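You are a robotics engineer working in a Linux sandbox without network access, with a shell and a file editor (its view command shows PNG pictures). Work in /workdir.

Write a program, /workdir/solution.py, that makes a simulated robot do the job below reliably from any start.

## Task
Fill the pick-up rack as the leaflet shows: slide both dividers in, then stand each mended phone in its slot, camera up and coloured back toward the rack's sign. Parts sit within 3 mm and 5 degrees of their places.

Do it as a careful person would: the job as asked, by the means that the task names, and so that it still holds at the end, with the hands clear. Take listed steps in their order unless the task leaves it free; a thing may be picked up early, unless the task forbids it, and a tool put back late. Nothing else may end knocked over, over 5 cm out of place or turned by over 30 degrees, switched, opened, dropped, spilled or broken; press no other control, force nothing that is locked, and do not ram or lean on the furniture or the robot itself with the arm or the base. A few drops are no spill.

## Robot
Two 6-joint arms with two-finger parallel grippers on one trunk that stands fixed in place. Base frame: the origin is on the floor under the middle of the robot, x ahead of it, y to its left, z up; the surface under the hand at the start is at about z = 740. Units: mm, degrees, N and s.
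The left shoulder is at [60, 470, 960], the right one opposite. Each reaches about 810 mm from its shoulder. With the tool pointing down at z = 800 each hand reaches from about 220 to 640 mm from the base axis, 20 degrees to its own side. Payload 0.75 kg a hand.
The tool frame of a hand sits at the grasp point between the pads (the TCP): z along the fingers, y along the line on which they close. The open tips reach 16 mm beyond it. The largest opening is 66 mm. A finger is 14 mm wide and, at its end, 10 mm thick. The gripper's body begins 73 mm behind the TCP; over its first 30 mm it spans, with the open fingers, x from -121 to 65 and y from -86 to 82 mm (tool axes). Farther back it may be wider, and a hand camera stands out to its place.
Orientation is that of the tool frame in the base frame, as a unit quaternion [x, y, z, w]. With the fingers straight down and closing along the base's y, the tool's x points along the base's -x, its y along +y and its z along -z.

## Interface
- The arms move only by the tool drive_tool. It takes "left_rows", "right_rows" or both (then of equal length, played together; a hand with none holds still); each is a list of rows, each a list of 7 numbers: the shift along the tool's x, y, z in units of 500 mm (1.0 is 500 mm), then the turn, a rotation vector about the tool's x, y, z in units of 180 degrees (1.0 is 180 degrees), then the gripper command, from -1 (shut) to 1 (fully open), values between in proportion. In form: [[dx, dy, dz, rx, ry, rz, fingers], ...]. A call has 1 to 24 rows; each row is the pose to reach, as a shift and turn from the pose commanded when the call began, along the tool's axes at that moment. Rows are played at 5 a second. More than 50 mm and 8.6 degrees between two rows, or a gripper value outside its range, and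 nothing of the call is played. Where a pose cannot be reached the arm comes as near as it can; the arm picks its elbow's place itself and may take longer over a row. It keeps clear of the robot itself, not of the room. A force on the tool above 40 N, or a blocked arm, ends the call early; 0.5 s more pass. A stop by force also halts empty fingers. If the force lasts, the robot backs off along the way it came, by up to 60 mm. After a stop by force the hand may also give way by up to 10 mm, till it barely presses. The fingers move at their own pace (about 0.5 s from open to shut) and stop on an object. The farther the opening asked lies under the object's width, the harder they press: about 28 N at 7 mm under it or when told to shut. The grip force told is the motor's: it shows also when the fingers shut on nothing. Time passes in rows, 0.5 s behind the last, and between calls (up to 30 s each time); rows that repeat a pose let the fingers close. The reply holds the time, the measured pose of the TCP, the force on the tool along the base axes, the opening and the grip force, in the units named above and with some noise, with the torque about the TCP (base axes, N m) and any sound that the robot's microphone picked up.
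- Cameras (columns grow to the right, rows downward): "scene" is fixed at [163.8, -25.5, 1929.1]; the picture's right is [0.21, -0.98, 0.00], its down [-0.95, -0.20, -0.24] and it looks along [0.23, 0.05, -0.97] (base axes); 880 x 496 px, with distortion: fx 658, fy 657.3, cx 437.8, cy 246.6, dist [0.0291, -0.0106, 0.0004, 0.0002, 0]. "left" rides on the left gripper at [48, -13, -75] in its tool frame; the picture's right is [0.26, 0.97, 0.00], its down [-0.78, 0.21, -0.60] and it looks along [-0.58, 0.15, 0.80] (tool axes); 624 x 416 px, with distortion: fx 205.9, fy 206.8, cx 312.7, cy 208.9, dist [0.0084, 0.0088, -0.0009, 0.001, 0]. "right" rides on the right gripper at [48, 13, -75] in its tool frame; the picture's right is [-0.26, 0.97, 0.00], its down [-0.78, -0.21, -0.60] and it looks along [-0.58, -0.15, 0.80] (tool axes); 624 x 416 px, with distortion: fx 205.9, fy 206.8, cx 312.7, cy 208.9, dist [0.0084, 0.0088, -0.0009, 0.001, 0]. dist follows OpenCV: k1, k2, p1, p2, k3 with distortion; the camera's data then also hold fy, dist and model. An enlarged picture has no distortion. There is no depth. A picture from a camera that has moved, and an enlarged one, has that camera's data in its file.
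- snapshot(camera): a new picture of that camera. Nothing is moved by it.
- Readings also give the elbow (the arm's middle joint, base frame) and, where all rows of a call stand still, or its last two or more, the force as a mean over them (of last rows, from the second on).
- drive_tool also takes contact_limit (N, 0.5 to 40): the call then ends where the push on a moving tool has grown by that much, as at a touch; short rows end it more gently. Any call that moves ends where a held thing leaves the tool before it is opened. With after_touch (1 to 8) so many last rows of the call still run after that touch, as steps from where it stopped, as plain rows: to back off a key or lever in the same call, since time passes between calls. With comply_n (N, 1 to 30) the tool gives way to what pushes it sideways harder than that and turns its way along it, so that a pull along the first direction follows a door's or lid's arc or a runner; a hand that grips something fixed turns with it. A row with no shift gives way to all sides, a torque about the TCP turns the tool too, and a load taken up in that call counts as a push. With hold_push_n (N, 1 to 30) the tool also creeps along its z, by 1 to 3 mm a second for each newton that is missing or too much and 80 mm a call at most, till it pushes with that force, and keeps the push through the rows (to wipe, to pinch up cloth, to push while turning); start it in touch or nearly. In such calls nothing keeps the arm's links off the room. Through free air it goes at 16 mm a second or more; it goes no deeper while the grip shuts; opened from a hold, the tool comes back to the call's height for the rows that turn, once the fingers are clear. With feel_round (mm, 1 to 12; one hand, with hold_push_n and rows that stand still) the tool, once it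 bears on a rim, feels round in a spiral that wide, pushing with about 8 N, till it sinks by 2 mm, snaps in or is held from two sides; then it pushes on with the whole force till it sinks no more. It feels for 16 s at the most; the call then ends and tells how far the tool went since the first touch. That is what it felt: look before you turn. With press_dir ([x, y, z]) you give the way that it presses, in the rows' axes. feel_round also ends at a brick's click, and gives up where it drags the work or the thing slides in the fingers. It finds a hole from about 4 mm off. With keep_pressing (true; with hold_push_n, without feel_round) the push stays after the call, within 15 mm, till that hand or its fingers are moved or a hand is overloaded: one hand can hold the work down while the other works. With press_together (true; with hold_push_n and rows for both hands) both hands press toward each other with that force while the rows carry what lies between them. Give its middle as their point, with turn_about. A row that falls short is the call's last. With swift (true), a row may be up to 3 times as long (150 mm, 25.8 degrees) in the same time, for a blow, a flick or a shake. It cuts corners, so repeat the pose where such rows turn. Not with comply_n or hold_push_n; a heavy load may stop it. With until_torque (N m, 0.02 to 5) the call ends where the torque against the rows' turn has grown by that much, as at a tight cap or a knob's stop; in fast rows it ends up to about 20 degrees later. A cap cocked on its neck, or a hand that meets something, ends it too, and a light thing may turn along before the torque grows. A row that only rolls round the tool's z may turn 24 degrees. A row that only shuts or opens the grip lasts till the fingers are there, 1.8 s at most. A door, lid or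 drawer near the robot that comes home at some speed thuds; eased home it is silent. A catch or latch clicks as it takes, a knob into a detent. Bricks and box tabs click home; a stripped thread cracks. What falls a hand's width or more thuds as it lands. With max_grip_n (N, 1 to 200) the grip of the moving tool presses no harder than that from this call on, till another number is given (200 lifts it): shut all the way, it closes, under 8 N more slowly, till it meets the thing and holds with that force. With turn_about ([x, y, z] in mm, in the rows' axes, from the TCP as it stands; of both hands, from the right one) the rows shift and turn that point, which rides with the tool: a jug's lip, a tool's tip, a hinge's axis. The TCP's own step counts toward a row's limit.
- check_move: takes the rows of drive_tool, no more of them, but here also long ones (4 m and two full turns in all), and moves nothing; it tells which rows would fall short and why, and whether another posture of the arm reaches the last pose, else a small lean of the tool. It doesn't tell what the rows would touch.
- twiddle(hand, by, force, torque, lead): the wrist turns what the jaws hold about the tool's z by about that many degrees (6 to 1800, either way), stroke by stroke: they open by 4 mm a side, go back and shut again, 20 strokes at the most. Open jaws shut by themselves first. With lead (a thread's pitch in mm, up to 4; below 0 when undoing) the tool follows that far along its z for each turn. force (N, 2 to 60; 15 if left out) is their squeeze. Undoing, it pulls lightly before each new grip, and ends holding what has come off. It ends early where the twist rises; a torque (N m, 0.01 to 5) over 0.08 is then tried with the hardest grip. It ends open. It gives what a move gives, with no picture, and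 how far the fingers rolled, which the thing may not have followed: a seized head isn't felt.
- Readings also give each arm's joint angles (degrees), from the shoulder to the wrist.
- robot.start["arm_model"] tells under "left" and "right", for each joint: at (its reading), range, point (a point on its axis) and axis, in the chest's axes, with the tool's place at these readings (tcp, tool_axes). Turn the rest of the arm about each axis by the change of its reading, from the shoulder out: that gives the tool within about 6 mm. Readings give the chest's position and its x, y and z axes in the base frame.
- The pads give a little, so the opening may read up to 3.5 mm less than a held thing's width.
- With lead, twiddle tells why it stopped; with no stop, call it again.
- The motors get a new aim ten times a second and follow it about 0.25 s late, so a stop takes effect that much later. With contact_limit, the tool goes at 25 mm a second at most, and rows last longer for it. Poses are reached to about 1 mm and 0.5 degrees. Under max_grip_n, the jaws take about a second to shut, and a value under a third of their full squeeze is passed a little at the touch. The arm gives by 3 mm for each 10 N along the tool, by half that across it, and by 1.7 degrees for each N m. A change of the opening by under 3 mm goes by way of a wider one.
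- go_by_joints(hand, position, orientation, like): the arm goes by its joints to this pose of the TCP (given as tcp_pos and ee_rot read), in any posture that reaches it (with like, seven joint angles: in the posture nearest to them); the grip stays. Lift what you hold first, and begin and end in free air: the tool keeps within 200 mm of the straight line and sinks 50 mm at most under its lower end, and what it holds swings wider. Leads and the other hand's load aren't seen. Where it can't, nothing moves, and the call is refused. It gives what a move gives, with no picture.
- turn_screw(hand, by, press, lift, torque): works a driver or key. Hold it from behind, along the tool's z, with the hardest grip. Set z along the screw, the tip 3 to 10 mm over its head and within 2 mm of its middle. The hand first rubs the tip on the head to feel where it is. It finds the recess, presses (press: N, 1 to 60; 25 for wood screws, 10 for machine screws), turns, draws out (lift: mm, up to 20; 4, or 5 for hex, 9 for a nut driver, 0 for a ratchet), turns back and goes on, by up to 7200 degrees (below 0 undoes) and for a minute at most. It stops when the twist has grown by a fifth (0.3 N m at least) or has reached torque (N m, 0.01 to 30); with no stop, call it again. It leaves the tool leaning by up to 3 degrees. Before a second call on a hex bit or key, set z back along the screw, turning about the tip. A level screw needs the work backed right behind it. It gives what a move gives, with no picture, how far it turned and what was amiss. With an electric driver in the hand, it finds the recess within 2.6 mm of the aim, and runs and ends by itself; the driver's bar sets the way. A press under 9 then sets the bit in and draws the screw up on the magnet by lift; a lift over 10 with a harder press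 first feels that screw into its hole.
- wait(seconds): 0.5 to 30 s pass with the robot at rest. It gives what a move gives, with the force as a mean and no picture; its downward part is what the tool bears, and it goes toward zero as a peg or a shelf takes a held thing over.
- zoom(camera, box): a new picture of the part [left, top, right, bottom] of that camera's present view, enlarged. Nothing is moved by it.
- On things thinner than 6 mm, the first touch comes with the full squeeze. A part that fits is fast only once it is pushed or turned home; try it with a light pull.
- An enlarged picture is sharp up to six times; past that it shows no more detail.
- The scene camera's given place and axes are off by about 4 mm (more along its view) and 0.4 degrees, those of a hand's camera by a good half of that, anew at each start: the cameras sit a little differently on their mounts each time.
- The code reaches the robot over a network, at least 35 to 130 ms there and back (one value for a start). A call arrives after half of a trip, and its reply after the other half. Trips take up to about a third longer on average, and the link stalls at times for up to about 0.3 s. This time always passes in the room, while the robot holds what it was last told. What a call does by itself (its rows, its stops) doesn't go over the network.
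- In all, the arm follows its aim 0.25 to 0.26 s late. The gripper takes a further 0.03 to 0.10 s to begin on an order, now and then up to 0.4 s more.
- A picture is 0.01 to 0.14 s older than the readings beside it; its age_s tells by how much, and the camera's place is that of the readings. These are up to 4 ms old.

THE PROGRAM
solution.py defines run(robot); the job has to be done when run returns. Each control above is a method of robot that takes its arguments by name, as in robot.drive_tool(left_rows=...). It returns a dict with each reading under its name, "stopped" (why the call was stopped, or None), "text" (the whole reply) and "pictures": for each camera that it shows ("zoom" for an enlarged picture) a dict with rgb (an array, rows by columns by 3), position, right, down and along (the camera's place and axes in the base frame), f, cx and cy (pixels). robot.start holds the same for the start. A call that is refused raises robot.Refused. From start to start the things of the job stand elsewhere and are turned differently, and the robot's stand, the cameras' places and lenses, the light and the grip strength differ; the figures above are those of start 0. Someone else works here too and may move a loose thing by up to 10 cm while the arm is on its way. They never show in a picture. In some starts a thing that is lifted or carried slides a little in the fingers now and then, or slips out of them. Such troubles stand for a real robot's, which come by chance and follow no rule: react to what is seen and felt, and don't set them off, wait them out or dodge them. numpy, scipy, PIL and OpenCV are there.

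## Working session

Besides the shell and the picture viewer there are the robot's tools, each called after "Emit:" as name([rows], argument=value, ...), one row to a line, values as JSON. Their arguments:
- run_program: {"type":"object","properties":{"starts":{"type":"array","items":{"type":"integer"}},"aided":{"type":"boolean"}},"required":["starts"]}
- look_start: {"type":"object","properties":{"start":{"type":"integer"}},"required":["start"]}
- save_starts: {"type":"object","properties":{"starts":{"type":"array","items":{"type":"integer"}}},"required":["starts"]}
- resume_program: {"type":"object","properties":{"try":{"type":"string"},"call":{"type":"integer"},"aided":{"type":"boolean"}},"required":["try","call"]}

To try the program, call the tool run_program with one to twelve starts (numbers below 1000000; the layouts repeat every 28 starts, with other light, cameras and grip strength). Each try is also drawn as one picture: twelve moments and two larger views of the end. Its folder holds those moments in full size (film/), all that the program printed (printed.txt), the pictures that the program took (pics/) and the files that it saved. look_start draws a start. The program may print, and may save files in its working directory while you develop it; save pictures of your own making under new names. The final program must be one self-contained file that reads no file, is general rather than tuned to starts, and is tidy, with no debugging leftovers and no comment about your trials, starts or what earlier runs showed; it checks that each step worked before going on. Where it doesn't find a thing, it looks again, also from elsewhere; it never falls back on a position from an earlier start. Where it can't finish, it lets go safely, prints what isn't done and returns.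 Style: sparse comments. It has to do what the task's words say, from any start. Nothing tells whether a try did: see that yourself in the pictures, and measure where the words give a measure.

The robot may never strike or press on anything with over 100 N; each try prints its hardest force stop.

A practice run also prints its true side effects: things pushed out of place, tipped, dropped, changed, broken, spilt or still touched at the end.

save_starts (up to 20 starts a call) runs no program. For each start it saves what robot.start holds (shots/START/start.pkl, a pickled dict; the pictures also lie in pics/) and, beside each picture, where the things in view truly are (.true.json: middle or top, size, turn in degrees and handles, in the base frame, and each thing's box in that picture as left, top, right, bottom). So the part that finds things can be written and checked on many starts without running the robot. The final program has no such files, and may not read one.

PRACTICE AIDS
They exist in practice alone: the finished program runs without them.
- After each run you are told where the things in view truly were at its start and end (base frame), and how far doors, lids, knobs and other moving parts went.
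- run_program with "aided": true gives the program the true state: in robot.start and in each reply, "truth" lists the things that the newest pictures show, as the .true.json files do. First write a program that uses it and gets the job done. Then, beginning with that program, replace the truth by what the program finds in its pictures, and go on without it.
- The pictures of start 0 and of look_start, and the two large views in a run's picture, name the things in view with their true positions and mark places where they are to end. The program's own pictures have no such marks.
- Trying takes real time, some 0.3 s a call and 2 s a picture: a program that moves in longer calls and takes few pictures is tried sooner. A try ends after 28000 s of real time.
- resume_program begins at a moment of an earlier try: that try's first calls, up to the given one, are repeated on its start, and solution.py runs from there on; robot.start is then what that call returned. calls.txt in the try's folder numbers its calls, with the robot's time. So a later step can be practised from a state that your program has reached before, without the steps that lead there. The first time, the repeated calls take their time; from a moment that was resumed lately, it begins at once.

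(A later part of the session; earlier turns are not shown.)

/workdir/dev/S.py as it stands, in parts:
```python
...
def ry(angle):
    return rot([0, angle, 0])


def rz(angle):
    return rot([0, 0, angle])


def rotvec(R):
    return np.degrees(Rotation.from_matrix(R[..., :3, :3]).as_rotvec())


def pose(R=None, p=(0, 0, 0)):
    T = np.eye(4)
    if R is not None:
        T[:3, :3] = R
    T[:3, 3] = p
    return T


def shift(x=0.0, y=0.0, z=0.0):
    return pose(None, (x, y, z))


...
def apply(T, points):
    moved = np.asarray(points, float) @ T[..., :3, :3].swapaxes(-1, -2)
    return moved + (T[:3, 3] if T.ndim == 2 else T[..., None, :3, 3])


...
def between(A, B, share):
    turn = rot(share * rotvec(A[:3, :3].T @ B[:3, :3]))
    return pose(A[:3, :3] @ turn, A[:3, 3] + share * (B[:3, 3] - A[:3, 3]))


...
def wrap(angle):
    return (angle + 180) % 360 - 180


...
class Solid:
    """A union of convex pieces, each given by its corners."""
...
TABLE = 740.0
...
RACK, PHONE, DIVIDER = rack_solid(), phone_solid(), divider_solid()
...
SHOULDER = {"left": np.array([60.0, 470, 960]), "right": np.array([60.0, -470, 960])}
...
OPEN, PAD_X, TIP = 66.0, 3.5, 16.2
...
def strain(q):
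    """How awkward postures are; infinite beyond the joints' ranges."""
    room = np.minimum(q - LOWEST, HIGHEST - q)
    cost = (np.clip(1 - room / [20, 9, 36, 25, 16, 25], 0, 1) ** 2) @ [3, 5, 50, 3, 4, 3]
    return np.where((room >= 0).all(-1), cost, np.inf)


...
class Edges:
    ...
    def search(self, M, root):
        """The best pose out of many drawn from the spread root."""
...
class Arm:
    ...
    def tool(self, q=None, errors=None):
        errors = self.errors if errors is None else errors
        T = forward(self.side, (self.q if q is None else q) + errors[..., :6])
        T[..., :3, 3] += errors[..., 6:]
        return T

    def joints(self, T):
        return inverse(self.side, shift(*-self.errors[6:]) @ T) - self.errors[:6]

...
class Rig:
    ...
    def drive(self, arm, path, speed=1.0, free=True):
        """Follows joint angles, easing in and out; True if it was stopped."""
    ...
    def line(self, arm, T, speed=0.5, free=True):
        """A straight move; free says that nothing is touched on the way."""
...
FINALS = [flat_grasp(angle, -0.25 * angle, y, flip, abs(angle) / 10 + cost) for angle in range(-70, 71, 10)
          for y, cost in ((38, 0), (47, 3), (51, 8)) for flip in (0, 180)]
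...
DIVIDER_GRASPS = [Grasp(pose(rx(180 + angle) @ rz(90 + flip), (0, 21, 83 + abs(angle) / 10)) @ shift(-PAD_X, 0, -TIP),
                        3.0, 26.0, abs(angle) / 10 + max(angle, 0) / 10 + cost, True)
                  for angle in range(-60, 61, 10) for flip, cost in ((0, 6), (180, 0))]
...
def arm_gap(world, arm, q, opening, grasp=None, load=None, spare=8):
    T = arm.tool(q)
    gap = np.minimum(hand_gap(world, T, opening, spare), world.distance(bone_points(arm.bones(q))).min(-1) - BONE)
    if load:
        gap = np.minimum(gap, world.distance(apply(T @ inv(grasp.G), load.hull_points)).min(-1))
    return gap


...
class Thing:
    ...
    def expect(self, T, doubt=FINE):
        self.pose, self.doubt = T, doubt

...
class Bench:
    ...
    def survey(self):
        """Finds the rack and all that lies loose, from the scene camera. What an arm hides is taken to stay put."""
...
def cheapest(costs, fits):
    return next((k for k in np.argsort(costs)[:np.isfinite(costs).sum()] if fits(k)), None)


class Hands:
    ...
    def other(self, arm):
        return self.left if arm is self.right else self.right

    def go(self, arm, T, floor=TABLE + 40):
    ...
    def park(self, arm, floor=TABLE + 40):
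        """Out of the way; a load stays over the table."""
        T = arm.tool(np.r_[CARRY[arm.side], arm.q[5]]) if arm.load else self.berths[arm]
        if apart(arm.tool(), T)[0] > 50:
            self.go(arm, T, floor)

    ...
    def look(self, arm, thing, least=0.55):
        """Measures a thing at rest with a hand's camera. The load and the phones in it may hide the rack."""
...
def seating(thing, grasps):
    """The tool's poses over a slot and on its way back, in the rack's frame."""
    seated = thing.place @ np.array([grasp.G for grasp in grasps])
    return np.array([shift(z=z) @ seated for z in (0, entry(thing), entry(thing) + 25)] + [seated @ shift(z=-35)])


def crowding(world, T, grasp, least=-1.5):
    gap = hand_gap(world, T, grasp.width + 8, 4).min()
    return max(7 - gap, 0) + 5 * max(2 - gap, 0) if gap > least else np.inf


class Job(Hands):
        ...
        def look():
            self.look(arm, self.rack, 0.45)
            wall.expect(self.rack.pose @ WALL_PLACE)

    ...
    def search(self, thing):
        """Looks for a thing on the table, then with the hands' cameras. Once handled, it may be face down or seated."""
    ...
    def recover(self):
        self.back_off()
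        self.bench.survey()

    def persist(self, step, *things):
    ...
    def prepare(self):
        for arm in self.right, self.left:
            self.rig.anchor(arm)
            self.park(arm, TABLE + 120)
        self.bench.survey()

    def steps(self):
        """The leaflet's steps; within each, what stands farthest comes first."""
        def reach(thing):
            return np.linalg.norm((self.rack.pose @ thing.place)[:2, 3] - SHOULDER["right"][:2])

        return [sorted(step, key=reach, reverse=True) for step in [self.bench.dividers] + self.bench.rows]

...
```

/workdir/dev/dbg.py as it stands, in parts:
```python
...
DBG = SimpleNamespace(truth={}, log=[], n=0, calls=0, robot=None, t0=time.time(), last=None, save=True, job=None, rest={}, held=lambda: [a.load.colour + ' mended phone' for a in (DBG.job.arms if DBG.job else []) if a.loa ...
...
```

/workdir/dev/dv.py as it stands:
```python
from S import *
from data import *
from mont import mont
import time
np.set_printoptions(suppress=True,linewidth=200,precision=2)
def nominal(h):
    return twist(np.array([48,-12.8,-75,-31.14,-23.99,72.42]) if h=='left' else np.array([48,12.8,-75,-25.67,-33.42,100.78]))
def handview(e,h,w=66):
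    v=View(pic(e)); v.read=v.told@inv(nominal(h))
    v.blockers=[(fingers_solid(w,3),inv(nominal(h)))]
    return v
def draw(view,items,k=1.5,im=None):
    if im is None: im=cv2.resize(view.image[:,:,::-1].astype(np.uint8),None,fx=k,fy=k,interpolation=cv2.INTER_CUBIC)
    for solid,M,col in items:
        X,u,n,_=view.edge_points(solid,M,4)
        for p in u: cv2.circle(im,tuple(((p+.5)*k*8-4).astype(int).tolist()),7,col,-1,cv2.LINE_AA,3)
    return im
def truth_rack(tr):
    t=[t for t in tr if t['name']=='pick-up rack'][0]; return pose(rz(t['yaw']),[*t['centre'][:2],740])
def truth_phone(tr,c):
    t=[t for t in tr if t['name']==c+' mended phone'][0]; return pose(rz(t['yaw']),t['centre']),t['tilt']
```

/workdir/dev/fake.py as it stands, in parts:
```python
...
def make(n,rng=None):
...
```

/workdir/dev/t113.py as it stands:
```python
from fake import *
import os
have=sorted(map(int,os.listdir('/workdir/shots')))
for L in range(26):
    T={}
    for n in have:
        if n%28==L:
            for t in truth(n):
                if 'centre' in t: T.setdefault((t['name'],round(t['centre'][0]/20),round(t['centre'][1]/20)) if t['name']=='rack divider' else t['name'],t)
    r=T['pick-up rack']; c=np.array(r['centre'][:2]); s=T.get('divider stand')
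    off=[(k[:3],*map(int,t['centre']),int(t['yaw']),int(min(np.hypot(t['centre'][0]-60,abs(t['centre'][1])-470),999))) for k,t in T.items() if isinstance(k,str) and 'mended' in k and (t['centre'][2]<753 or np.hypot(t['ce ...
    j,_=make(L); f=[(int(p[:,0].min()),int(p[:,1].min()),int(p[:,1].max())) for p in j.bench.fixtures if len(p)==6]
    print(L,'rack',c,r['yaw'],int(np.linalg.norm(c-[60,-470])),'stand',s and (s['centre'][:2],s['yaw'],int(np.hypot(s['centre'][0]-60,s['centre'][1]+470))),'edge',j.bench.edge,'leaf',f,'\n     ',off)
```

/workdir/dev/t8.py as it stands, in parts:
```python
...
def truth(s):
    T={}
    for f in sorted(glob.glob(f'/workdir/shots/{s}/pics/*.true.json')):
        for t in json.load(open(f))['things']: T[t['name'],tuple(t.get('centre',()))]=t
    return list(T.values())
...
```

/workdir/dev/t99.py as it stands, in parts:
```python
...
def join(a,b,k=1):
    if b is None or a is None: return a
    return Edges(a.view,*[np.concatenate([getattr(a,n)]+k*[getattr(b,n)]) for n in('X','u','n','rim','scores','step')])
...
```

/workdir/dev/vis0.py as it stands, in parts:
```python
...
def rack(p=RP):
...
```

```bash
cd /workdir/dev; cat dbg.py; cat mk.sh; cat ed.py; cat mont.py
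```

```text
# ================================================================ development only
import pickle, time, sys, traceback
np.set_printoptions(suppress=True, linewidth=200, precision=1)
DBG = SimpleNamespace(truth={}, log=[], n=0, calls=0, robot=None, t0=time.time(), last=None, save=True, job=None, rest={}, held=lambda: [a.load.colour + ' mended phone' for a in (DBG.job.arms if DBG.job else []) if a.load])
def _truth(thing, T=None):
    T = thing.pose if T is None else T
    if thing.solid is RACK: t = DBG.truth.get('pick-up rack'); z = 740
    elif thing.solid is PHONE: t = DBG.truth.get(thing.colour + ' mended phone'); z = t and t[0]['centre'][2]
    else: t = DBG.truth.get('rack divider')
    if not t or T is None: return ''
    mid = apply(T, [0, 0, 48.5 if thing.solid is RACK else 52 if thing.solid is DIVIDER else 0])
    t = min(t, key=lambda a: np.linalg.norm(mid - a['centre']))
    return 'err %s yaw %.1f (tilt %.0f/%.0f)' % (mid - t['centre'], wrap(heading(T) - t['yaw']), np.degrees(np.arccos(min(1, abs(T[2, 2])))), t['tilt'])
class Spy:
    def __init__(s, r): s.r = r; s.start = r.start; s.Refused = r.Refused; s.take(r.start)
    def take(s, reply):
        new = {}
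        for t in reply.get('truth') or []: new.setdefault(t['name'], []).append(t)
        for k, v in new.items():
            old = DBG.rest.setdefault(k, v)
            if k != 'rack divider' and 'mailer' not in k and k not in DBG.held() and np.linalg.norm(np.subtract(old[0]['centre'], v[0]['centre'])) + abs(wrap(old[0]['yaw'] - v[0]['yaw'])) * (v[0]['tilt'] < 45) > 3.5:
                print('  MOVED c%d' % DBG.calls, k, old[0]['centre'], old[0]['yaw'], '->', v[0]['centre'], v[0]['yaw'], 'tilt', v[0]['tilt']); DBG.rest[k] = v
            elif k in DBG.held(): DBG.rest[k] = v
        DBG.truth.update(new)
        if 'right_tcp_pos' in reply: DBG.last = reply
        return reply
    def __getattr__(s, name):
        def call(**k):
            DBG.calls += 1
            r = s.take(getattr(s.r, name)(**k))
            if r.get('stopped'): print('  STOPPED', DBG.calls, r['stopped'])
            if name == 'drive_tool':
                DBG.log.append(dict(call=DBG.calls, args=k, reply={a: b for a, b in r.items() if a != 'pictures'}))
                if 'ound' in r['text'] or 'short' in r['text']: print('  TEXT', DBG.calls, [l for l in r['text'].split('\n') if 'ound' in l or 'short' in l])
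            return r
        return call
def _draw(view, items, name):
    im = np.ascontiguousarray(np.clip(view.image[:, :, ::-1], 0, 255).astype(np.uint8))
    for solid, M, col in items:
        for p in view.edge_points(solid, M, 6)[1]: cv2.circle(im, tuple((p * 8).astype(int).tolist()), 7, col, -1, cv2.LINE_AA, 3)
    cv2.imwrite(name, im, [cv2.IMWRITE_JPEG_QUALITY, 88])
def _wrapfit(f, rack):
    def g(view, *a):
        fit = f(view, *a); solid, guess = (RACK, a[0]) if rack else a[:2]
        DBG.n += 1
        DBG.fit = 'f%03d' % DBG.n
        if DBG.save:
            _draw(view, [(solid, guess, (255, 0, 0)), (solid, fit.M, (0, 0, 255))], 'f%03d_c%03d.jpg' % (DBG.n, DBG.calls))
        kind = 'R' if rack else 'P' if solid is PHONE else 'D' if solid is DIVIDER else solid.corners
        DBG.log.append(dict(call=DBG.calls, n=DBG.n, kind=kind, args=a if rack else a[1:], fit=tuple(fit), T=view.T, told=view.told, q=view.q, camera=view.camera,
                            gain=view.gain, f=view.f, c=view.c, blockers=[('R' if s is RACK else s.corners, M) for s, M in view.blockers]))
        return fit
    return g
fit_outline, fit_rack = _wrapfit(fit_outline, False), _wrapfit(fit_rack, True)
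_vi = View.__init__
def _vinit(s, picture, gain=np.float32(1)): _vi(s, picture, gain); s.gain = gain
View.__init__ = _vinit
_fit = Bench.fit
def _bfit(s, thing, view, T, root):
    fit = _fit(s, thing, view, T, root)
    x = ' plain %.2f end %.2f' % (plainness(view, fit.M), camera_end(view, fit.M)) if thing.solid is PHONE and thing.seat is None and thing not in [a.load for a in s.rig.arms.values()] else ''
    col = '' if thing.solid is RACK else ' col %.1f' % unlike(tone(view.colour_of(thing.solid, fit.M)), tone(COLOURS[thing.colour]))
    print('  %s c%d %s %s q %.2f n %d%s%s d %s %s' % (DBG.fit, DBG.calls, view.camera, thing.name, fit.quality, fit.points, col, x, untwist(inv(T) @ view.T @ fit.M), _truth(thing, view.T @ fit.M)))
    return fit
Bench.fit = _bfit
def _trace(cls, name, after=None):
    f = getattr(cls, name)
    def g(s, *a, **k):
        c = DBG.calls
        if not after: print(' >', name, c, 't', DBG.last['t'], *[getattr(x, 'name', getattr(x, 'side', '')) for x in a])
        r = f(s, *a, **k)
        if after: after(s, c, r, *a, **k)
        return r
    setattr(cls, name, g)
def _line(s, c, r, arm, T, *a, **k):
    print('    line c%d' % DBG.calls, arm.side, 'off', untwist(inv(T) @ arm.tool()), 'F', np.array(DBG.last[arm.side + '_wrist_force']), 'w', arm.width, *([] if not (arm.load and arm.grasp.final and DBG.job) else ['foot', DBG.job.foot_error(arm.load, DBG.job.over(arm.load, (0, 0, 0))).mean(0)]))
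def _go(s, c, r, arm, T, *a, **k):
    print('    go c%d-%d' % (c, DBG.calls), arm.side, 'at', T[:3, 3], 'q', arm.q.round(), 'off', untwist(inv(T) @ arm.tool()), 'w', arm.width)
def _grip(s, c, r, arm, o, *a, **k): print('    grip c%d' % DBG.calls, arm.side, o, 'w', arm.width, DBG.last[arm.side + '_grip_force'])
_trace(Rig, 'line', _line); _trace(Rig, 'grip', _grip)
if 'Job' in globals():
    _trace(Job, 'go', _go)
    _ji = Job.__init__
    def _jinit(s, r): _ji(s, r); DBG.job = s
    Job.__init__ = _jinit
    def _true(thing):
        T = DBG.truth.get('pick-up rack'); t = DBG.truth.get('rack divider' if thing.solid is DIVIDER else thing.colour + ' mended phone')
        if not (T and t): return ''
        R = pose(rz(T[0]['yaw']), [*T[0]['centre'][:2], 740]); want = apply(thing.place, [0, 0, 52 * (thing.solid is DIVIDER)])
        t = min(t, key=lambda a: np.linalg.norm(apply(inv(R), a['centre']) - want)); return 'TRUE %s tilt %s' % (apply(inv(R), t['centre']) - want, t['tilt'])
    def _seat(thing, seat):
        mid = shift(z=52 * (thing.solid is DIVIDER))
        return '%s %s %.1f mm %.1f deg %s' % (thing.name, (seat @ mid - thing.place @ mid)[:3, 3], *apart(seat @ mid, thing.place @ mid), _true(thing))
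    def _check(s, c, r, thing, view): print('  CHECK' if r is not None else '  UNSEEN', _seat(thing, thing.seat if r is None else r))
    _trace(Job, 'check', _check)
    def _agreed(s, c, r, thing):
        for t in s.bench.riders(s.rack):
            if t is thing or t.solid is PHONE: print('  AGREED' if t.checked else '  LOST', _seat(t, t.seat))
    _trace(Job, 'review', _agreed)
    def _front(s, c, r, aside): print('  FRONT', aside, apply(inv(s.rack.pose @ shift(z=95)), (s.right.tool() @ s.right.lens)[:3, 3]))
    _trace(Job, 'go_in_front', _front)
    def _co(s, c, r, arm, thing, grasp, look): print('  HOLD', arm.side, 'wide' if grasp.width > 20 else 'flat', 'final' if grasp.final else '', 'tip', apply(arm.grasp.G, [PAD_X, 0, TIP]), 'dir', arm.grasp.G[:3, 2] * 10, 'q', arm.q.round())
    _trace(Job, 'close_on', _co)
    for _n in 'drag draw_rack_near calibrate put_back pick hand_over insert seat straighten search recover review show'.split():
        if hasattr(Job, _n): _trace(Job, _n)
_run = run if 'run' in globals() else None
def run(robot):
    out = sys.stdout; sys.stdout = open('dbg.txt', 'w', 1)
    try: (experiment if 'experiment' in globals() else _run)(Spy(robot))
    except Exception: traceback.print_exc(file=sys.stdout)
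    finally:
        sys.stdout.close(); sys.stdout = out
        print(''.join([l for l in open('dbg.txt') if not l.startswith(' ')][-14:]), end='')
        print('calls', DBG.calls, 'real', round(time.time() - DBG.t0), 'sim', DBG.last['t'])
        pickle.dump(DBG.log, open('log.pkl', 'wb'))
cd /workdir/dev; cat p[0-9]_*.py > S.py
if [ -n "$1" ]; then cat S.py dbg.py $( [ "$1" != job ] && echo $1 ) > ../solution.py; fi
def sub(f, a, b, n=1):
    s=open(f).read(); assert s.count(a)==n, (f,a[:70],s.count(a)); open(f,'w').write(s.replace(a,b))
def cut(f, start, end, new):
    s=open(f).read(); assert s.count(start)==1,(start,s.count(start)); i=s.index(start); j=s.index(end,i+1) if end else len(s); open(f,'w').write(s[:i]+new+s[j:])
import sys,cv2,numpy as np
def mont(files,out,cols=2,w=880):
    ims=[]
    for f in files:
        im=cv2.imread(f) if isinstance(f,str) else f
        im=cv2.resize(im,(w,int(im.shape[0]*w/im.shape[1])),interpolation=cv2.INTER_AREA)
        if isinstance(f,str): cv2.putText(im,f.split('/')[-1][:-4],(5,16),0,.55,(0,0,255),1)
        ims.append(im)
    h=max(i.shape[0] for i in ims)
    ims=[np.vstack([i,np.zeros((h-i.shape[0],w,3),np.uint8)]) for i in ims]
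    while len(ims)%cols: ims.append(np.zeros_like(ims[0]))
    cv2.imwrite(out,np.vstack([np.hstack(ims[i:i+cols]) for i in range(0,len(ims),cols)]))
if __name__=='__main__':
    mont(sys.argv[3:],'/workdir/pics/m.png',int(sys.argv[1]),int(sys.argv[2]))
```

```bash
cd /workdir/dev; OMP_NUM_THREADS=1 python3 t113.py; python3 mont.py 2 880 ../shots/20/pics/000_scene.png ../shots/24/pics/000_scene.png ../shots/23/pics/000_scene.png ../shots/16/pics/000_scene.png
```

```text
0 rack [ 576. -218.] 83.0 574 stand ([355.0, -68.0], -76.0, 498) edge [ 245. -365.] leaf [(668, -153, 299)] 
      [('bla', 679, 368, 751, -83, 627), ('pur', 591, 7, 755, -88, 704)]
1 rack [ 518. -257.] -64.0 505 stand ([329.0, -99.0], -59.0, 458) edge [ 242.5 -417.5] leaf [(632, -210, 214)] 
      [('pur', 586, -30, 755, -93, 685)]
2 rack [ 407. -388.] -33.0 356 stand ([337.0, -214.0], -93.0, 377) edge [ 235. -520.] leaf [(674, -385, 60), (710, 452, 647)] 
      [('bla', 682, 216, 750, -88, 671), ('pur', 631, -375, 744, 14, 578)]
3 rack [ 512. -281.] 171.0 489 stand ([324.0, -105.0], -113.0, 450) edge [ 240. -370.] leaf [(680, -273, 175)] 
      [('bla', 503, 413, 746, -90, 446), ('pur', 485, -115, 744, -22, 553)]
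4 rack [ 542. -399.] 24.0 487 stand ([399.0, -127.0], -113.0, 482) edge [ 255.  -507.5] leaf [(725, -357, 82), (729, 472, 655)] 
      [('ora', 321, -305, 744, 15, 308), ('gre', 619, -56, 755, -94, 695), ('bla', 708, 237, 751, -80, 688), ('yel', 623, 33, 755, -94, 712)]
5 rack [ 471. -333.] -56.0 433 stand ([342.0, -99.0], -115.0, 466) edge [ 247.5 -485. ] leaf [(660, -236, 229)] 
      []
6 rack [ 593. -415.] -92.0 535 stand ([382.0, -188.0], -86.0, 428) edge [ 247.5 -572.5] leaf [(726, -373, 75), (730, 412, 647)] 
      [('pur', 373, -462, 744, 100, 313)]
7 rack [ 530. -202.] -5.0 541 stand ([329.0, -54.0], -102.0, 495) edge [ 245. -425.] leaf [(702, -297, 145)] 
      [('blu', 617, 212, 751, -85, 613)]
8 rack [ 591. -259.] 59.0 571 stand ([371.0, -75.0], -88.0, 502) edge [ 240.  -427.5] leaf [(730, -312, 130)] 
      [('pin', 352, 322, 752, 99, 327), ('bla', 563, 343, 752, 77, 518), ('red', 338, -241, 744, -83, 360)]
9 rack [ 391. -397.] -41.0 338 stand ([357.0, -181.0], -78.0, 414) edge [ 252.5 -575. ] leaf [(724, -355, 95), (732, 407, 647)] 
      [('bla', 607, 197, 750, 81, 611), ('pur', 618, -423, 744, 171, 559)]
10 rack [ 494. -357.] -24.0 448 stand ([340.0, -186.0], -105.0, 398) edge [ 247.5 -475. ] leaf [(701, -235, 210)] 
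      [('gre', 566, -3, 755, -103, 688), ('pur', 620, -159, 746, 144, 640)]
11 rack [ 561. -438.] -16.0 502 stand ([388.0, -219.0], -83.0, 413) edge [ 290.  -522.5] leaf [(725, -250, 205)] 
      [('blu', 631, 30, 755, 75, 720), ('bla', 649, 118, 755, 75, 686), ('yel', 613, -58, 755, -104, 689)]
12 rack [ 385. -297.] 177.0 368 stand ([379.0, -117.0], -90.0, 475) edge [ 247.5 -485. ] leaf [(730, -302, 140)] 
      [('gre', 622, -363, 744, -171, 572)]
13 rack [ 439. -276.] 0.0 425 stand ([330.0, -152.0], -105.0, 417) edge [ 252.5 -472.5] leaf [(708, -332, 115)] 
      [('pur', 627, -153, 751, -99, 649)]
14 rack [ 554. -267.] -114.0 534 stand ([340.0, -113.0], -56.0, 453) edge [ 242.5 -420. ] leaf [(700, -230, 207)] 
      [('pur', 606, -38, 755, -78, 696)]
15 rack [ 580. -327.] -82.0 539 stand ([398.0, -114.0], -83.0, 490) edge [ 240.  -467.5] leaf [(707, -295, 153)] 
      [('ora', 353, -313, 744, 8, 332), ('pur', 615, -104, 752, -98, 664)]
16 rack [ 398. -357.] -60.0 356 stand ([331.0, -147.0], -106.0, 421) edge [ 247.5 -545. ] leaf [(694, -320, 143), (725, 456, 550)] 
      [('yel', 582, 32, 755, -94, 681), ('pur', 641, -177, 751, -2, 650)]
17 rack [ 575. -188.] 131.0 587 stand ([343.0, -55.0], -118.0, 502) edge [ 245.  -377.5] leaf [(713, -165, 280)] 
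      [('bla', 626, 401, 751, -103, 570), ('pur', 574, 10, 755, -86, 689)]
18 rack [ 542. -222.] 150.0 542 stand ([343.0, 12.0], -87.0, 558) edge [ 232.5 -375. ] leaf [(685, -250, 167)] 
      [('pur', 607, 24, 755, -83, 705)]
19 rack [ 445. -370.] 163.0 397 stand ([424.0, -157.0], -123.0, 480) edge [ 247.5 -552.5] leaf [(700, -340, 122), (725, 448, 542)] 
      [('bla', 590, 254, 746, 87, 572), ('yel', 609, 17, 755, -93, 711)]
20 rack [ 450. -246.] -170.0 449 stand ([371.0, -113.0], -93.0, 473) edge [ 297.5 -377.5] leaf [(762, -240, 213)] 
      [('bla', 618, 398, 751, 109, 562), ('pur', 667, -160, 744, -135, 681)]
21 rack [ 524. -339.] 7.0 482 stand ([324.0, -138.0], -77.0, 424) edge [ 240.  -482.5] leaf [(710, -232, 207)] 
      [('whi', 347, 116, 752, 88, 455), ('gre', 562, 8, 755, -103, 682), ('bla', 633, 304, 751, -99, 596), ('red', 476, -200, 744, 104, 495)]
22 rack [ 385. -225.] 102.0 407 stand ([317.0, -15.0], -94.0, 522) edge [ 247.5 -377.5] leaf [(694, -271, 185)] 
      [('gre', 556, -246, 744, -172, 544)]
23 rack [ 632. -257.] 108.0 610 stand ([383.0, -41.0], -86.0, 537) edge [ 302.5 -422.5] leaf [(782, -277, 165)] 
      [('ora', 410, -185, 744, -157, 451), ('pin', 365, 349, 752, -78, 328)]
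24 rack [ 480. -302.] -92.0 452 stand ([320.0, -112.0], -101.0, 442) edge [ 247.5 -472.5] leaf [(705, -310, 138)] 
      [('gre', 627, -126, 750, 25, 663), ('pur', 351, -311, 744, 165, 331)]
25 rack [ 550. -342.] -45.0 506 stand ([357.0, -155.0], -92.0, 432) edge [ 245. -520.] leaf [(700, -265, 175), (714, 459, 655)] 
      [('pin', 344, 246, 751, -82, 361), ('pur', 322, -353, 744, -17, 286)]
```

View /workdir/pics/m.png

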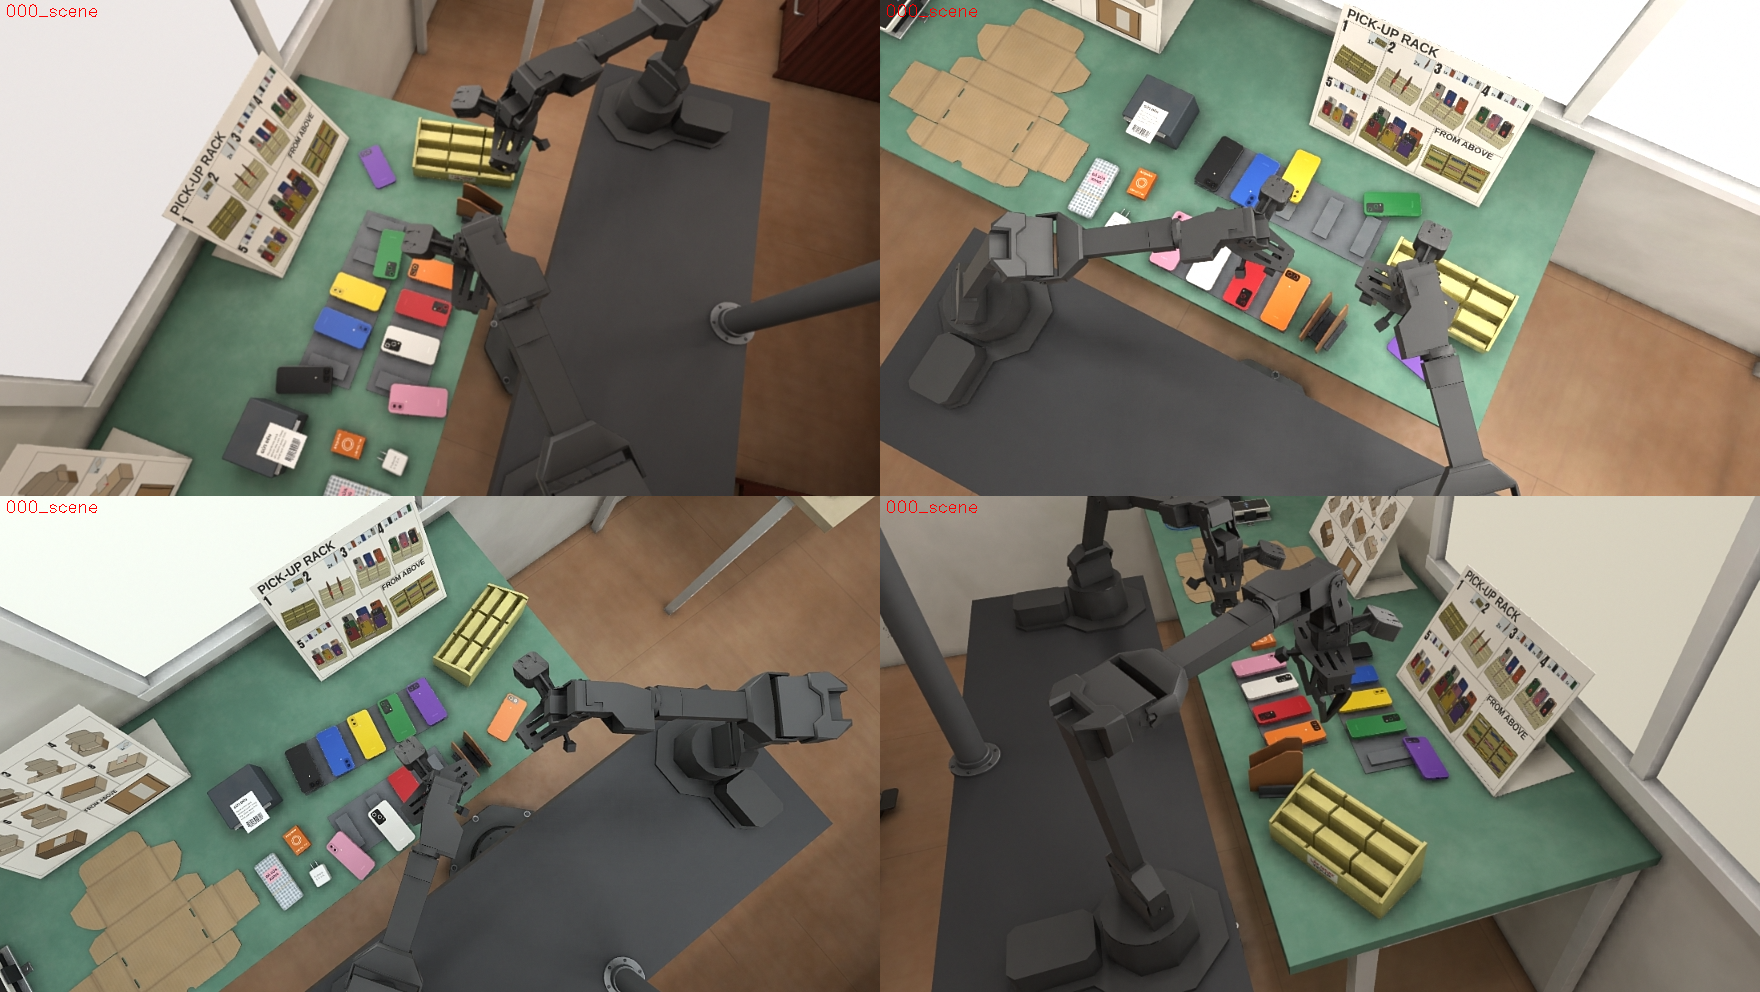

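```bash
cd /workdir/dev; cat > t116.py <<'E'
from fake import *
j,r=make(23); arm=j.right
print('max radial distance of the rack middle with cost<40 (slash: any), per slot, by heading relative to bearing')
for rel in range(-180,180,20):
    rs=np.arange(480,700,5.)
    P=np.array([pose(rz(rel+25),[*(SHOULDER['right'][:2]+R*rz(25)[:2,0]),740]) for R in rs])
    j.rack.expect(P[20]); pieces=list(RACK.corners); out={}
    for thing in sum(j.steps(),[]):
        grasps = DIVIDER_GRASPS if thing.solid is DIVIDER else FINALS
        T, world = seating(thing, grasps), Solid(pieces)
        cost = np.array([grasp.cost + crowding(world, T[:, k], grasp) for k, grasp in enumerate(grasps)])
        c=(cost + strain(arm.joints(P[:, None, None] @ T)).max(1)).min(1)
        out[thing.name]=(rs[c<40].max(initial=0),rs[c<np.inf].max(initial=0))
        pieces.append(apply(thing.place, thing.block))
    print('%4d'%rel,' '.join('%s %d/%d'%(t.name[:3],*out[t.name]) for t in j.bench.dividers+j.bench.phones),' min',np.min(list(out.values()),0))
E
OMP_NUM_THREADS=1 python3 t116.py
```

```text
max radial distance of the rack middle with cost<40 (slash: any), per slot, by heading relative to bearing
-180 lef 520/525 rig 605/610 whi 670/675 blu 695/695 ora 695/695 gre 610/640 pin 695/695 bla 695/695 red 615/640 yel 695/695 pur 695/695  min [520. 525.]
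-160 lef 580/585 rig 665/670 whi 695/695 blu 695/695 ora 695/695 gre 605/635 pin 680/695 bla 695/695 red 625/655 yel 695/695 pur 695/695  min [580. 585.]
-140 lef 640/645 rig 695/695 whi 655/660 blu 695/695 ora 695/695 gre 595/620 pin 650/680 bla 695/695 red 625/655 yel 685/695 pur 695/695  min [595. 620.]
-120 lef 695/695 rig 695/695 whi 605/610 blu 645/660 ora 685/695 gre 625/640 pin 680/695 bla 695/695 red 655/675 yel 695/695 pur 695/695  min [605. 610.]
-100 lef 695/695 rig 695/695 whi 630/650 blu 655/670 ora 660/675 gre 675/690 pin 695/695 bla 695/695 red 695/695 yel 695/695 pur 695/695  min [630. 650.]
 -80 lef 695/695 rig 695/695 whi 660/675 blu 655/670 ora 630/650 gre 695/695 pin 695/695 bla 675/690 red 695/695 yel 695/695 pur 695/695  min [630. 650.]
 -60 lef 695/695 rig 695/695 whi 685/695 blu 645/660 ora 605/610 gre 695/695 pin 680/695 bla 625/640 red 695/695 yel 695/695 pur 655/675  min [605. 610.]
 -40 lef 695/695 rig 640/645 whi 695/695 blu 695/695 ora 655/660 gre 695/695 pin 650/680 bla 595/620 red 695/695 yel 685/695 pur 625/655  min [595. 620.]
 -20 lef 665/670 rig 580/585 whi 695/695 blu 695/695 ora 695/695 gre 695/695 pin 680/695 bla 605/635 red 695/695 yel 695/695 pur 625/655  min [580. 585.]
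   0 lef 605/610 rig 520/525 whi 695/695 blu 695/695 ora 670/675 gre 695/695 pin 695/695 bla 610/640 red 695/695 yel 695/695 pur 615/640  min [520. 525.]
  20 lef 670/670 rig 580/585 whi 695/695 blu 695/695 ora 695/695 gre 695/695 pin 680/695 bla 605/635 red 695/695 yel 670/695 pur 595/625  min [580. 585.]
  40 lef 695/695 rig 655/660 whi 695/695 blu 695/695 ora 695/695 gre 695/695 pin 650/680 bla 595/625 red 695/695 yel 625/655 pur 570/600  min [570. 600.]
  60 lef 695/695 rig 695/695 whi 695/695 blu 695/695 ora 680/690 gre 680/695 pin 610/695 bla 580/640 red 635/645 yel 580/605 pur 550/575  min [550. 575.]
  80 lef 695/695 rig 695/695 whi 695/695 blu 695/695 ora 695/695 gre 620/695 pin 610/695 bla 585/690 red 560/575 yel 550/595 pur 535/590  min [535. 575.]
 100 lef 695/695 rig 695/695 whi 695/695 blu 695/695 ora 695/695 gre 585/690 pin 610/695 bla 620/695 red 535/590 yel 550/595 pur 560/575  min [535. 575.]
 120 lef 695/695 rig 695/695 whi 680/690 blu 695/695 ora 695/695 gre 580/640 pin 610/695 bla 680/695 red 550/575 yel 580/605 pur 635/645  min [550. 575.]
 140 lef 655/660 rig 695/695 whi 695/695 blu 695/695 ora 695/695 gre 595/625 pin 650/680 bla 695/695 red 570/600 yel 625/655 pur 695/695  min [570. 600.]
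 160 lef 580/585 rig 670/670 whi 695/695 blu 695/695 ora 695/695 gre 605/635 pin 680/695 bla 695/695 red 595/625 yel 670/695 pur 695/695  min [580. 585.]
```

```bash
cd /workdir/dev; cat > x8.py <<'E'


def press_drag(self, thing, d, turn, opening, depth=22, length=None):
    arm, start = self.right, thing.pose
    world = self.bench.world(but=[thing], floor=TABLE - 30)
    move = shift(*d) @ shift(*start[:3, 3]) @ pose(rz(turn)) @ shift(*-start[:3, 3])
    o = self.rng.uniform([-16, -48, -180, -50], [16, 48, 180, 50], (6000, 4))
    T = np.array([pose(rz(a) @ ry(180 - t), (x, y, 4)) @ shift(-PAD_X - 4 * np.sign(t), 0, -TIP) for x, y, a, t in o])
    tips = apply(T, [[PAD_X, s * (opening / 2 + 2), TIP] for s in (-1, 1)])
    T, o = (v[(abs(tips[..., :2]) < [23, 54]).all((1, 2))] for v in (T, o))
    T = start @ T
    q = arm.joints(np.array([T, shift(z=40) @ T, move @ T, shift(z=40) @ move @ T]))
    cost = strain(q).max(0) + abs(o[:, 3]) / 10 + abs(o[:, 1]) / 20 + abs(o[:, 0]) / 5
    best = cheapest(cost, lambda k: arm_gap(world, arm, q[:, k], opening).min() > 0)
    if best is None:
        print('no contact for', d, turn, opening)
        return
    self.park(self.other(arm))
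    arm.opening = opening
    self.go(arm, shift(z=40) @ T[best])
    self.look(arm, thing)
    before = DBG.truth[thing.colour + ' mended phone'][0]
    T = shift(*(thing.pose - start)[:3, 3]) @ T[best]
    move = shift(*d) @ shift(*thing.pose[:3, 3]) @ pose(rz(turn)) @ shift(*-thing.pose[:3, 3])
    thing.expect(None)
    try:
        self.rig.line(arm, shift(z=5) @ T, 0.3)
        self.rig.drive(arm, arm.joints(shift(z=-depth) @ T)[None], 0.15, free=False)
        A = arm.tool(); F0 = np.array(DBG.last['right_wrist_force'])
        self.rig.drive(arm, arm.joints(shift(z=-depth) @ np.array([between(T, move @ T, s) for s in np.linspace(0, 1, 12)])), 0.15, free=False)
        B = arm.tool(); F1 = np.array(DBG.last['right_wrist_force'])
    finally:
        self.rig.line(arm, shift(z=45) @ arm.tool(), 0.3, free=False)
    self.search(thing)
    after = DBG.truth[thing.colour + ' mended phone'][0]
    print('DRAG', d, turn, 'open', opening, 'depth', depth, 'opt', o[best].round(), 'q3', q[0, best, 2].round(), 'hand went', (B - A)[:3, 3], rotvec(B[:3, :3] @ A[:3, :3].T), 'F', F0, F1,
          'phone', before['centre'], before['yaw'], 'went', np.subtract(after['centre'], before['centre']), wrap(after['yaw'] - before['yaw']))


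def experiment(robot):
    j = Job(robot)
    j.prepare()
    j.persist(j.calibrate_on_best, j.right)
    j.bench.survey()
    t = j.bench.phones[-1]
    for d, turn, opening, depth in ((0, 40), 0, 0, 22), ((0, -40), 0, 0, 22), ((-20, 0), 25, 44, 22), ((0, 0), 25, 44, 22), ((0, -50), 20, 44, 22), ((20, 0), 0, 0, 22), ((-20, 30), -20, 44, 30), ((0, -50), 0, 44, 15):
        try:
            press_drag(j, t, d, turn, opening, depth)
        except Trouble as e:
            print('trouble', e); j.recover()
E
sh mk.sh x8.py
```

```text
(no output)
```

Emit:
run_program(starts=[20], aided=true)

```text
start 20: the program ran to its end; ended at 194 s after 106 calls; force stops 0; side effects: none; picture: runs/030_start20/film.png
truly, at the start (base frame, mm): pick-up rack middle [450.0, -246.0, 788.0], turned -170.0 degrees; rack divider middle [372.0, -91.0, 796.0], turned -93.0 degrees; rack divider middle [370.0, -131.0, 796.0], turned -93.0 degrees; white mended phone middle [421.0, 252.0, 755.0], turned -87.0 degrees; blue mended phone middle [582.0, 265.0, 755.0], turned 87.0 degrees; orange mended phone middle [423.0, 72.0, 755.0], turned -88.0 degrees; green mended phone middle [545.0, 63.0, 755.0], turned 10.0 degrees; pink mended phone middle [365.0, 357.0, 754.0], turned -77.0 degrees; black mended phone middle [618.0, 398.0, 751.0], turned 109.0 degrees; red mended phone middle [422.0, 162.0, 755.0], turned 92.0 degrees; yellow mended phone middle [582.0, 175.0, 755.0], turned -92.0 degrees; purple mended phone middle [667.0, -160.0, 744.0], turned -135.0 degrees; divider stand middle [371.0, -113.0, 752.0], turned -93.0 degrees; short phone mat middle [422.0, 207.0, 745.0], turned -89.0 degrees; long phone mat middle [582.0, 175.0, 745.0], turned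 -90.0 degrees
truly, at the end (base frame, mm): pick-up rack middle [450.0, -246.0, 788.0], turned -170.0 degrees; rack divider middle [372.0, -91.0, 796.0], turned -93.0 degrees; rack divider middle [370.0, -131.0, 796.0], turned -93.0 degrees; white mended phone middle [421.0, 252.0, 755.0], turned -87.0 degrees; blue mended phone middle [582.0, 265.0, 755.0], turned 87.0 degrees; orange mended phone middle [423.0, 72.0, 755.0], turned -88.0 degrees; green mended phone middle [545.0, 63.0, 755.0], turned 10.0 degrees; pink mended phone middle [365.0, 357.0, 754.0], turned -77.0 degrees; black mended phone middle [618.0, 398.0, 751.0], turned 109.0 degrees; red mended phone middle [422.0, 162.0, 755.0], turned 92.0 degrees; yellow mended phone middle [582.0, 175.0, 755.0], turned -92.0 degrees; purple mended phone middle [713.0, -220.0, 744.0], turned -139.0 degrees; mailer right front ear middle [367.0, 755.0, 741.0], turned to -0.0 degrees (shut 90.0, open 0.0); mailer right wall top middle [455.0, 708.0, 741.0], turned to 0.0 degrees (shut 90.0, open 0.0); mailer right inner wall middle [455.0, 673.0, 741.0], turned to 0.0 degrees (shut 90.0, open 0.0); wrapped phone middle [420.0, 575.0, 748.0], turned -88.0 degrees
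truly, parts that move: mailer right front ear turns from 90 (shut) to 0 (open) degrees: -0 at the start, -0 to -0 on the way, -0 at the end; mailer right wall top turns from 90 (shut) to 0 (open) degrees: 0 at the start, 0 to 0 on the way, 0 at the end; mailer right inner wall turns from 90 (shut) to 0 (open) degrees: 0 at the start, 0 to 0 on the way, 0 at the end
DRAG (0, 40) 0 open 0 depth 22 opt [  -9.   35. -178.   44.] q3 51.0 hand went [ 0.1 24.9  0.1] [-0.1 -0.1 -0.3] F [-18.4  -4.8  15.9] [-20.4  -7.3  14.5] phone [667.0, -160.0, 744.0] -135.0 went [7. 3. 0.] 1.0
DRAG (0, -40) 0 open 0 depth 22 opt [-13.  28. 178.  40.] q3 41.0 hand went [ -2.1 -37.    0.9] [-0.  -0.   0.9] F [-23.3  -8.1  19.1] [28.1  9.6 -3.9] phone [674.0, -157.0, 744.0] -134.0 went [  7. -34.   0.] -2.0
no contact for (-20, 0) 25 44
no contact for (0, 0) 25 44
no contact for (0, -50) 20 44
DRAG (20, 0) 0 open 0 depth 22 opt [-11.  32. 150.  44.] q3 56.0 hand went [20.3  1.2 -0.4] [-0.2 -0.4  0.7] F [-19.8  -9.4  22.8] [-22.3  -8.9  18.6] phone [681.0, -191.0, 744.0] -136.0 went [16.  5.  0.] 0.0
DRAG (-20, 30) -20 open 44 depth 30 opt [-11.  -8. 177.  38.] q3 42.0 hand went [-15.8  24.4   5.1] [  0.6   0.4 -20.6] F [-7.6 -2.5 21.3] [-12.1  -8.   -3.1] phone [697.0, -186.0, 744.0] -136.0 went [ 4. 15.  0.] -3.0
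DRAG (0, -50) 0 open 44 depth 15 opt [  0.  15. 152.  40.] q3 43.0 hand went [ -2.9 -52.8   1. ] [-0.3  1.3 -0.6] F [-22.2  -8.5  19.3] [26.6 12.8 -7.5] phone [701.0, -171.0, 744.0] -139.0 went [ 12. -49.   0.] 0.0
calls 106 real 198 sim 193.7
```

```bash
cd /workdir/dev; grep -n -v -E '^  f[0-9]' ../runs/030_start20/dbg.txt | sed -n 12,75p | cut -c1-230
```

```text
45:    go c44-46 right at [ 289.8 -699.8 1030. ] q [-46.  -6. 103.   2.  83.  -2.] off [-1.3 -0.1 -0.5  0.1 -0.  -0.4] w 66.1
61:    go c60-61 right at [ 690.8 -179.2  814.1] q [ 19.  59.  52.  36.  34. -52.] off [ 1.2 -0.6  0.9  0.1  0.2  0.1] w 0.0
63:    line c63 right off [ 1.   0.7 -0.  -0.   0.2  0.1] F [-25.5  -7.2   7.8] w 0.0
64:  MOVED c64 purple mended phone [667.0, -160.0, 744.0] -135.0 -> [675.0, -157.0, 744.0] -134.0 tilt 0
65:  TEXT 65 ['right hand out of reach, approached as far as the arm can: row 9 (row 9: joint 2 at its end (1 is at the shoulder); short by 5.0 mm and 0.0 degrees)']
66:    line c66 right off [ 4.3  5.2 -5.3 -0.6  0.1 -0.9] F [ 29.8   8.8 -10.8] w 0.0
67: > search 66 t 101.4 purple phone
68:    go c66-67 right at [ 289.8 -699.8 1030. ] q [-48.  -5. 102.   3.  83.  -4.] off [ -7.3 -10.3   0.1  -0.3  -0.1   0. ] w 0.0
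70:DRAG (0, 40) 0 open 0 depth 22 opt [  -9.   35. -178.   44.] q3 51.0 hand went [ 0.1 24.9  0.1] [-0.1 -0.1 -0.3] F [-18.4  -4.8  15.9] [-20.4  -7.3  14.5] phone [667.0, -160.0, 744.0] -135.0 went [7. 3. 0.] 1.0
71:    go c69-70 right at [ 696.3 -168.4  813.8] q [ 20.  60.  47.  28.  38. -41.] off [10.  -3.9 -6.3 -0.4  0.2 -0.3] w 0.0
73:    line c72 right off [ 9.9  0.3 -4.2 -0.4  0.8 -0. ] F [-26.4  -9.2   9.6] w 0.0
74:  MOVED c73 purple mended phone [675.0, -157.0, 744.0] -134.0 -> [685.0, -153.0, 744.0] -134.0 tilt 0
75:  MOVED c74 purple mended phone [685.0, -153.0, 744.0] -134.0 -> [683.0, -189.0, 744.0] -135.0 tilt 0
76:  MOVED c75 purple mended phone [683.0, -189.0, 744.0] -135.0 -> [681.0, -191.0, 744.0] -136.0 tilt 0
77:    line c75 right off [ 6.   1.3 -6.8 -0.4  0.4 -0.3] F [24.7  7.2 -9.8] w 0.0
78: > search 75 t 121.7 purple phone
79:    go c75-76 right at [ 289.8 -699.8 1030. ] q [-47.  -6. 102.   2.  83.  -2.] off [ -5.4 -11.3  -0.7   0.7  -0.3   0.6] w 0.0
81:DRAG (0, -40) 0 open 0 depth 22 opt [-13.  28. 178.  40.] q3 41.0 hand went [ -2.1 -37.    0.9] [-0.  -0.   0.9] F [-23.3  -8.1  19.1] [28.1  9.6 -3.9] phone [674.0, -157.0, 744.0] -134.0 went [  7. -34.   0.] -2.0
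82:no contact for (-20, 0) 25 44
83:no contact for (0, 0) 25 44
84:no contact for (0, -50) 20 44
85:    go c78-79 right at [ 701.7 -204.   813.5] q [ 24.  55.  61. -15.  23.  23.] off [18.1 -2.6 -0.5  0.2  1.7  0.2] w 0.0
87:  MOVED c81 purple mended phone [681.0, -191.0, 744.0] -136.0 -> [688.0, -189.0, 744.0] -135.0 tilt 0
88:    line c81 right off [ 9.   1.4 -3.2 -0.2  0.7  0.1] F [-21.2  -8.4  11.5] w 0.0
89:  MOVED c82 purple mended phone [688.0, -189.0, 744.0] -135.0 -> [699.0, -185.0, 744.0] -135.0 tilt 0
90:    line c84 right off [ 2.4 -0.3 -7.8 -0.5  0.4 -0.4] F [28.8 13.8 -9.8] w 0.0
91: > search 84 t 143.9 purple phone
92:    go c84-85 right at [ 289.8 -699.8 1030. ] q [-47.  -6. 102.   2.  84.  -3.] off [-4.  -5.1 -2.8 -0.1  0.2 -0.8] w 0.0
94:DRAG (20, 0) 0 open 0 depth 22 opt [-11.  32. 150.  44.] q3 56.0 hand went [20.3  1.2 -0.4] [-0.2 -0.4  0.7] F [-19.8  -9.4  22.8] [-22.3  -8.9  18.6] phone [681.0, -191.0, 744.0] -136.0 went [16.  5.  0.] 0.0
95:    go c87-88 right at [ 692.2 -172.3  814.4] q [ 21.  62.  46.  22.  41. -32.] off [24.8  8.   8.9 -1.6  2.9  0.2] w 43.6
97:  MOVED c90 purple mended phone [699.0, -185.0, 744.0] -135.0 -> [709.0, -183.0, 744.0] -136.0 tilt 0
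98:    line c90 right off [ 6.4 10.1  0.5 -1.1  0.9 -0.7] F [-26.   -8.7  12.9] w 43.2
99:  MOVED c91 purple mended phone [709.0, -183.0, 744.0] -136.0 -> [718.0, -180.0, 744.0] -136.0 tilt 0
100:  MOVED c91 rack leaflet [868.0, -8.0, 873.0] -90.0 -> [873.0, -6.0, 873.0] -88.0 tilt 0
101:  TEXT 91 ['right hand out of reach, approached as far as the arm can: row 5 (row 5: joint 2 at its end (1 is at the shoulder); short by 7.0 mm and 0.0 degrees)']
102:  MOVED c92 purple mended phone [718.0, -180.0, 744.0] -136.0 -> [711.0, -181.0, 744.0] -138.0 tilt 0
103:  MOVED c93 purple mended phone [711.0, -181.0, 744.0] -138.0 -> [701.0, -171.0, 744.0] -139.0 tilt 0
104:    line c94 right off [ -0.9   1.1 -16.3   0.    0.1   0.1] F [27.7 14.2 -8.5] w 43.6
105: > search 94 t 169.6 purple phone
106:    go c94-95 right at [ 289.8 -699.8 1030. ] q [-47.  -6. 100.   2.  85.  -2.] off [ -5.   -7.7 -10.1   0.8   0.1   0.5] w 43.6
108:DRAG (-20, 30) -20 open 44 depth 30 opt [-11.  -8. 177.  38.] q3 42.0 hand went [-15.8  24.4   5.1] [  0.6   0.4 -20.6] F [-7.6 -2.5 21.3] [-12.1  -8.   -3.1] phone [697.0, -186.0, 744.0] -136.0 went [ 4. 15.  0.] -3.0
109:    go c97-98 right at [ 702.1 -180.3  814.1] q [ 26.  60.  49. -11.  36.  20.] off [17.7  0.9  0.1  0.1  1.9  0.1] w 43.6
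111:  MOVED c100 purple mended phone [701.0, -171.0, 744.0] -139.0 -> [709.0, -170.0, 744.0] -138.0 tilt 0
112:    line c100 right off [11.4  5.8 -3.9 -0.2  0.8 -0.5] F [-24.9 -11.2  10.9] w 43.6
113:  MOVED c101 purple mended phone [709.0, -170.0, 744.0] -138.0 -> [716.0, -168.0, 744.0] -138.0 tilt 0
114:  MOVED c102 purple mended phone [716.0, -168.0, 744.0] -138.0 -> [713.0, -220.0, 744.0] -139.0 tilt 0
115:    line c103 right off [  4.8  -6.2 -12.2   0.4   1.1   0.4] F [ 18.9   7.2 -10.5] w 43.8
116: > search 103 t 189.0 purple phone
117:    go c103-104 right at [ 289.8 -699.8 1030. ] q [-47.  -6. 101.   2.  85.  -3.] off [-2.3 -6.8 -7.   0.4  0.8 -0.4] w 43.8
119:DRAG (0, -50) 0 open 44 depth 15 opt [  0.  15. 152.  40.] q3 43.0 hand went [ -2.9 -52.8   1. ] [-0.3  1.3 -0.6] F [-22.2  -8.5  19.3] [26.6 12.8 -7.5] phone [701.0, -171.0, 744.0] -139.0 went [ 12. -49.   0.] 0.0
```

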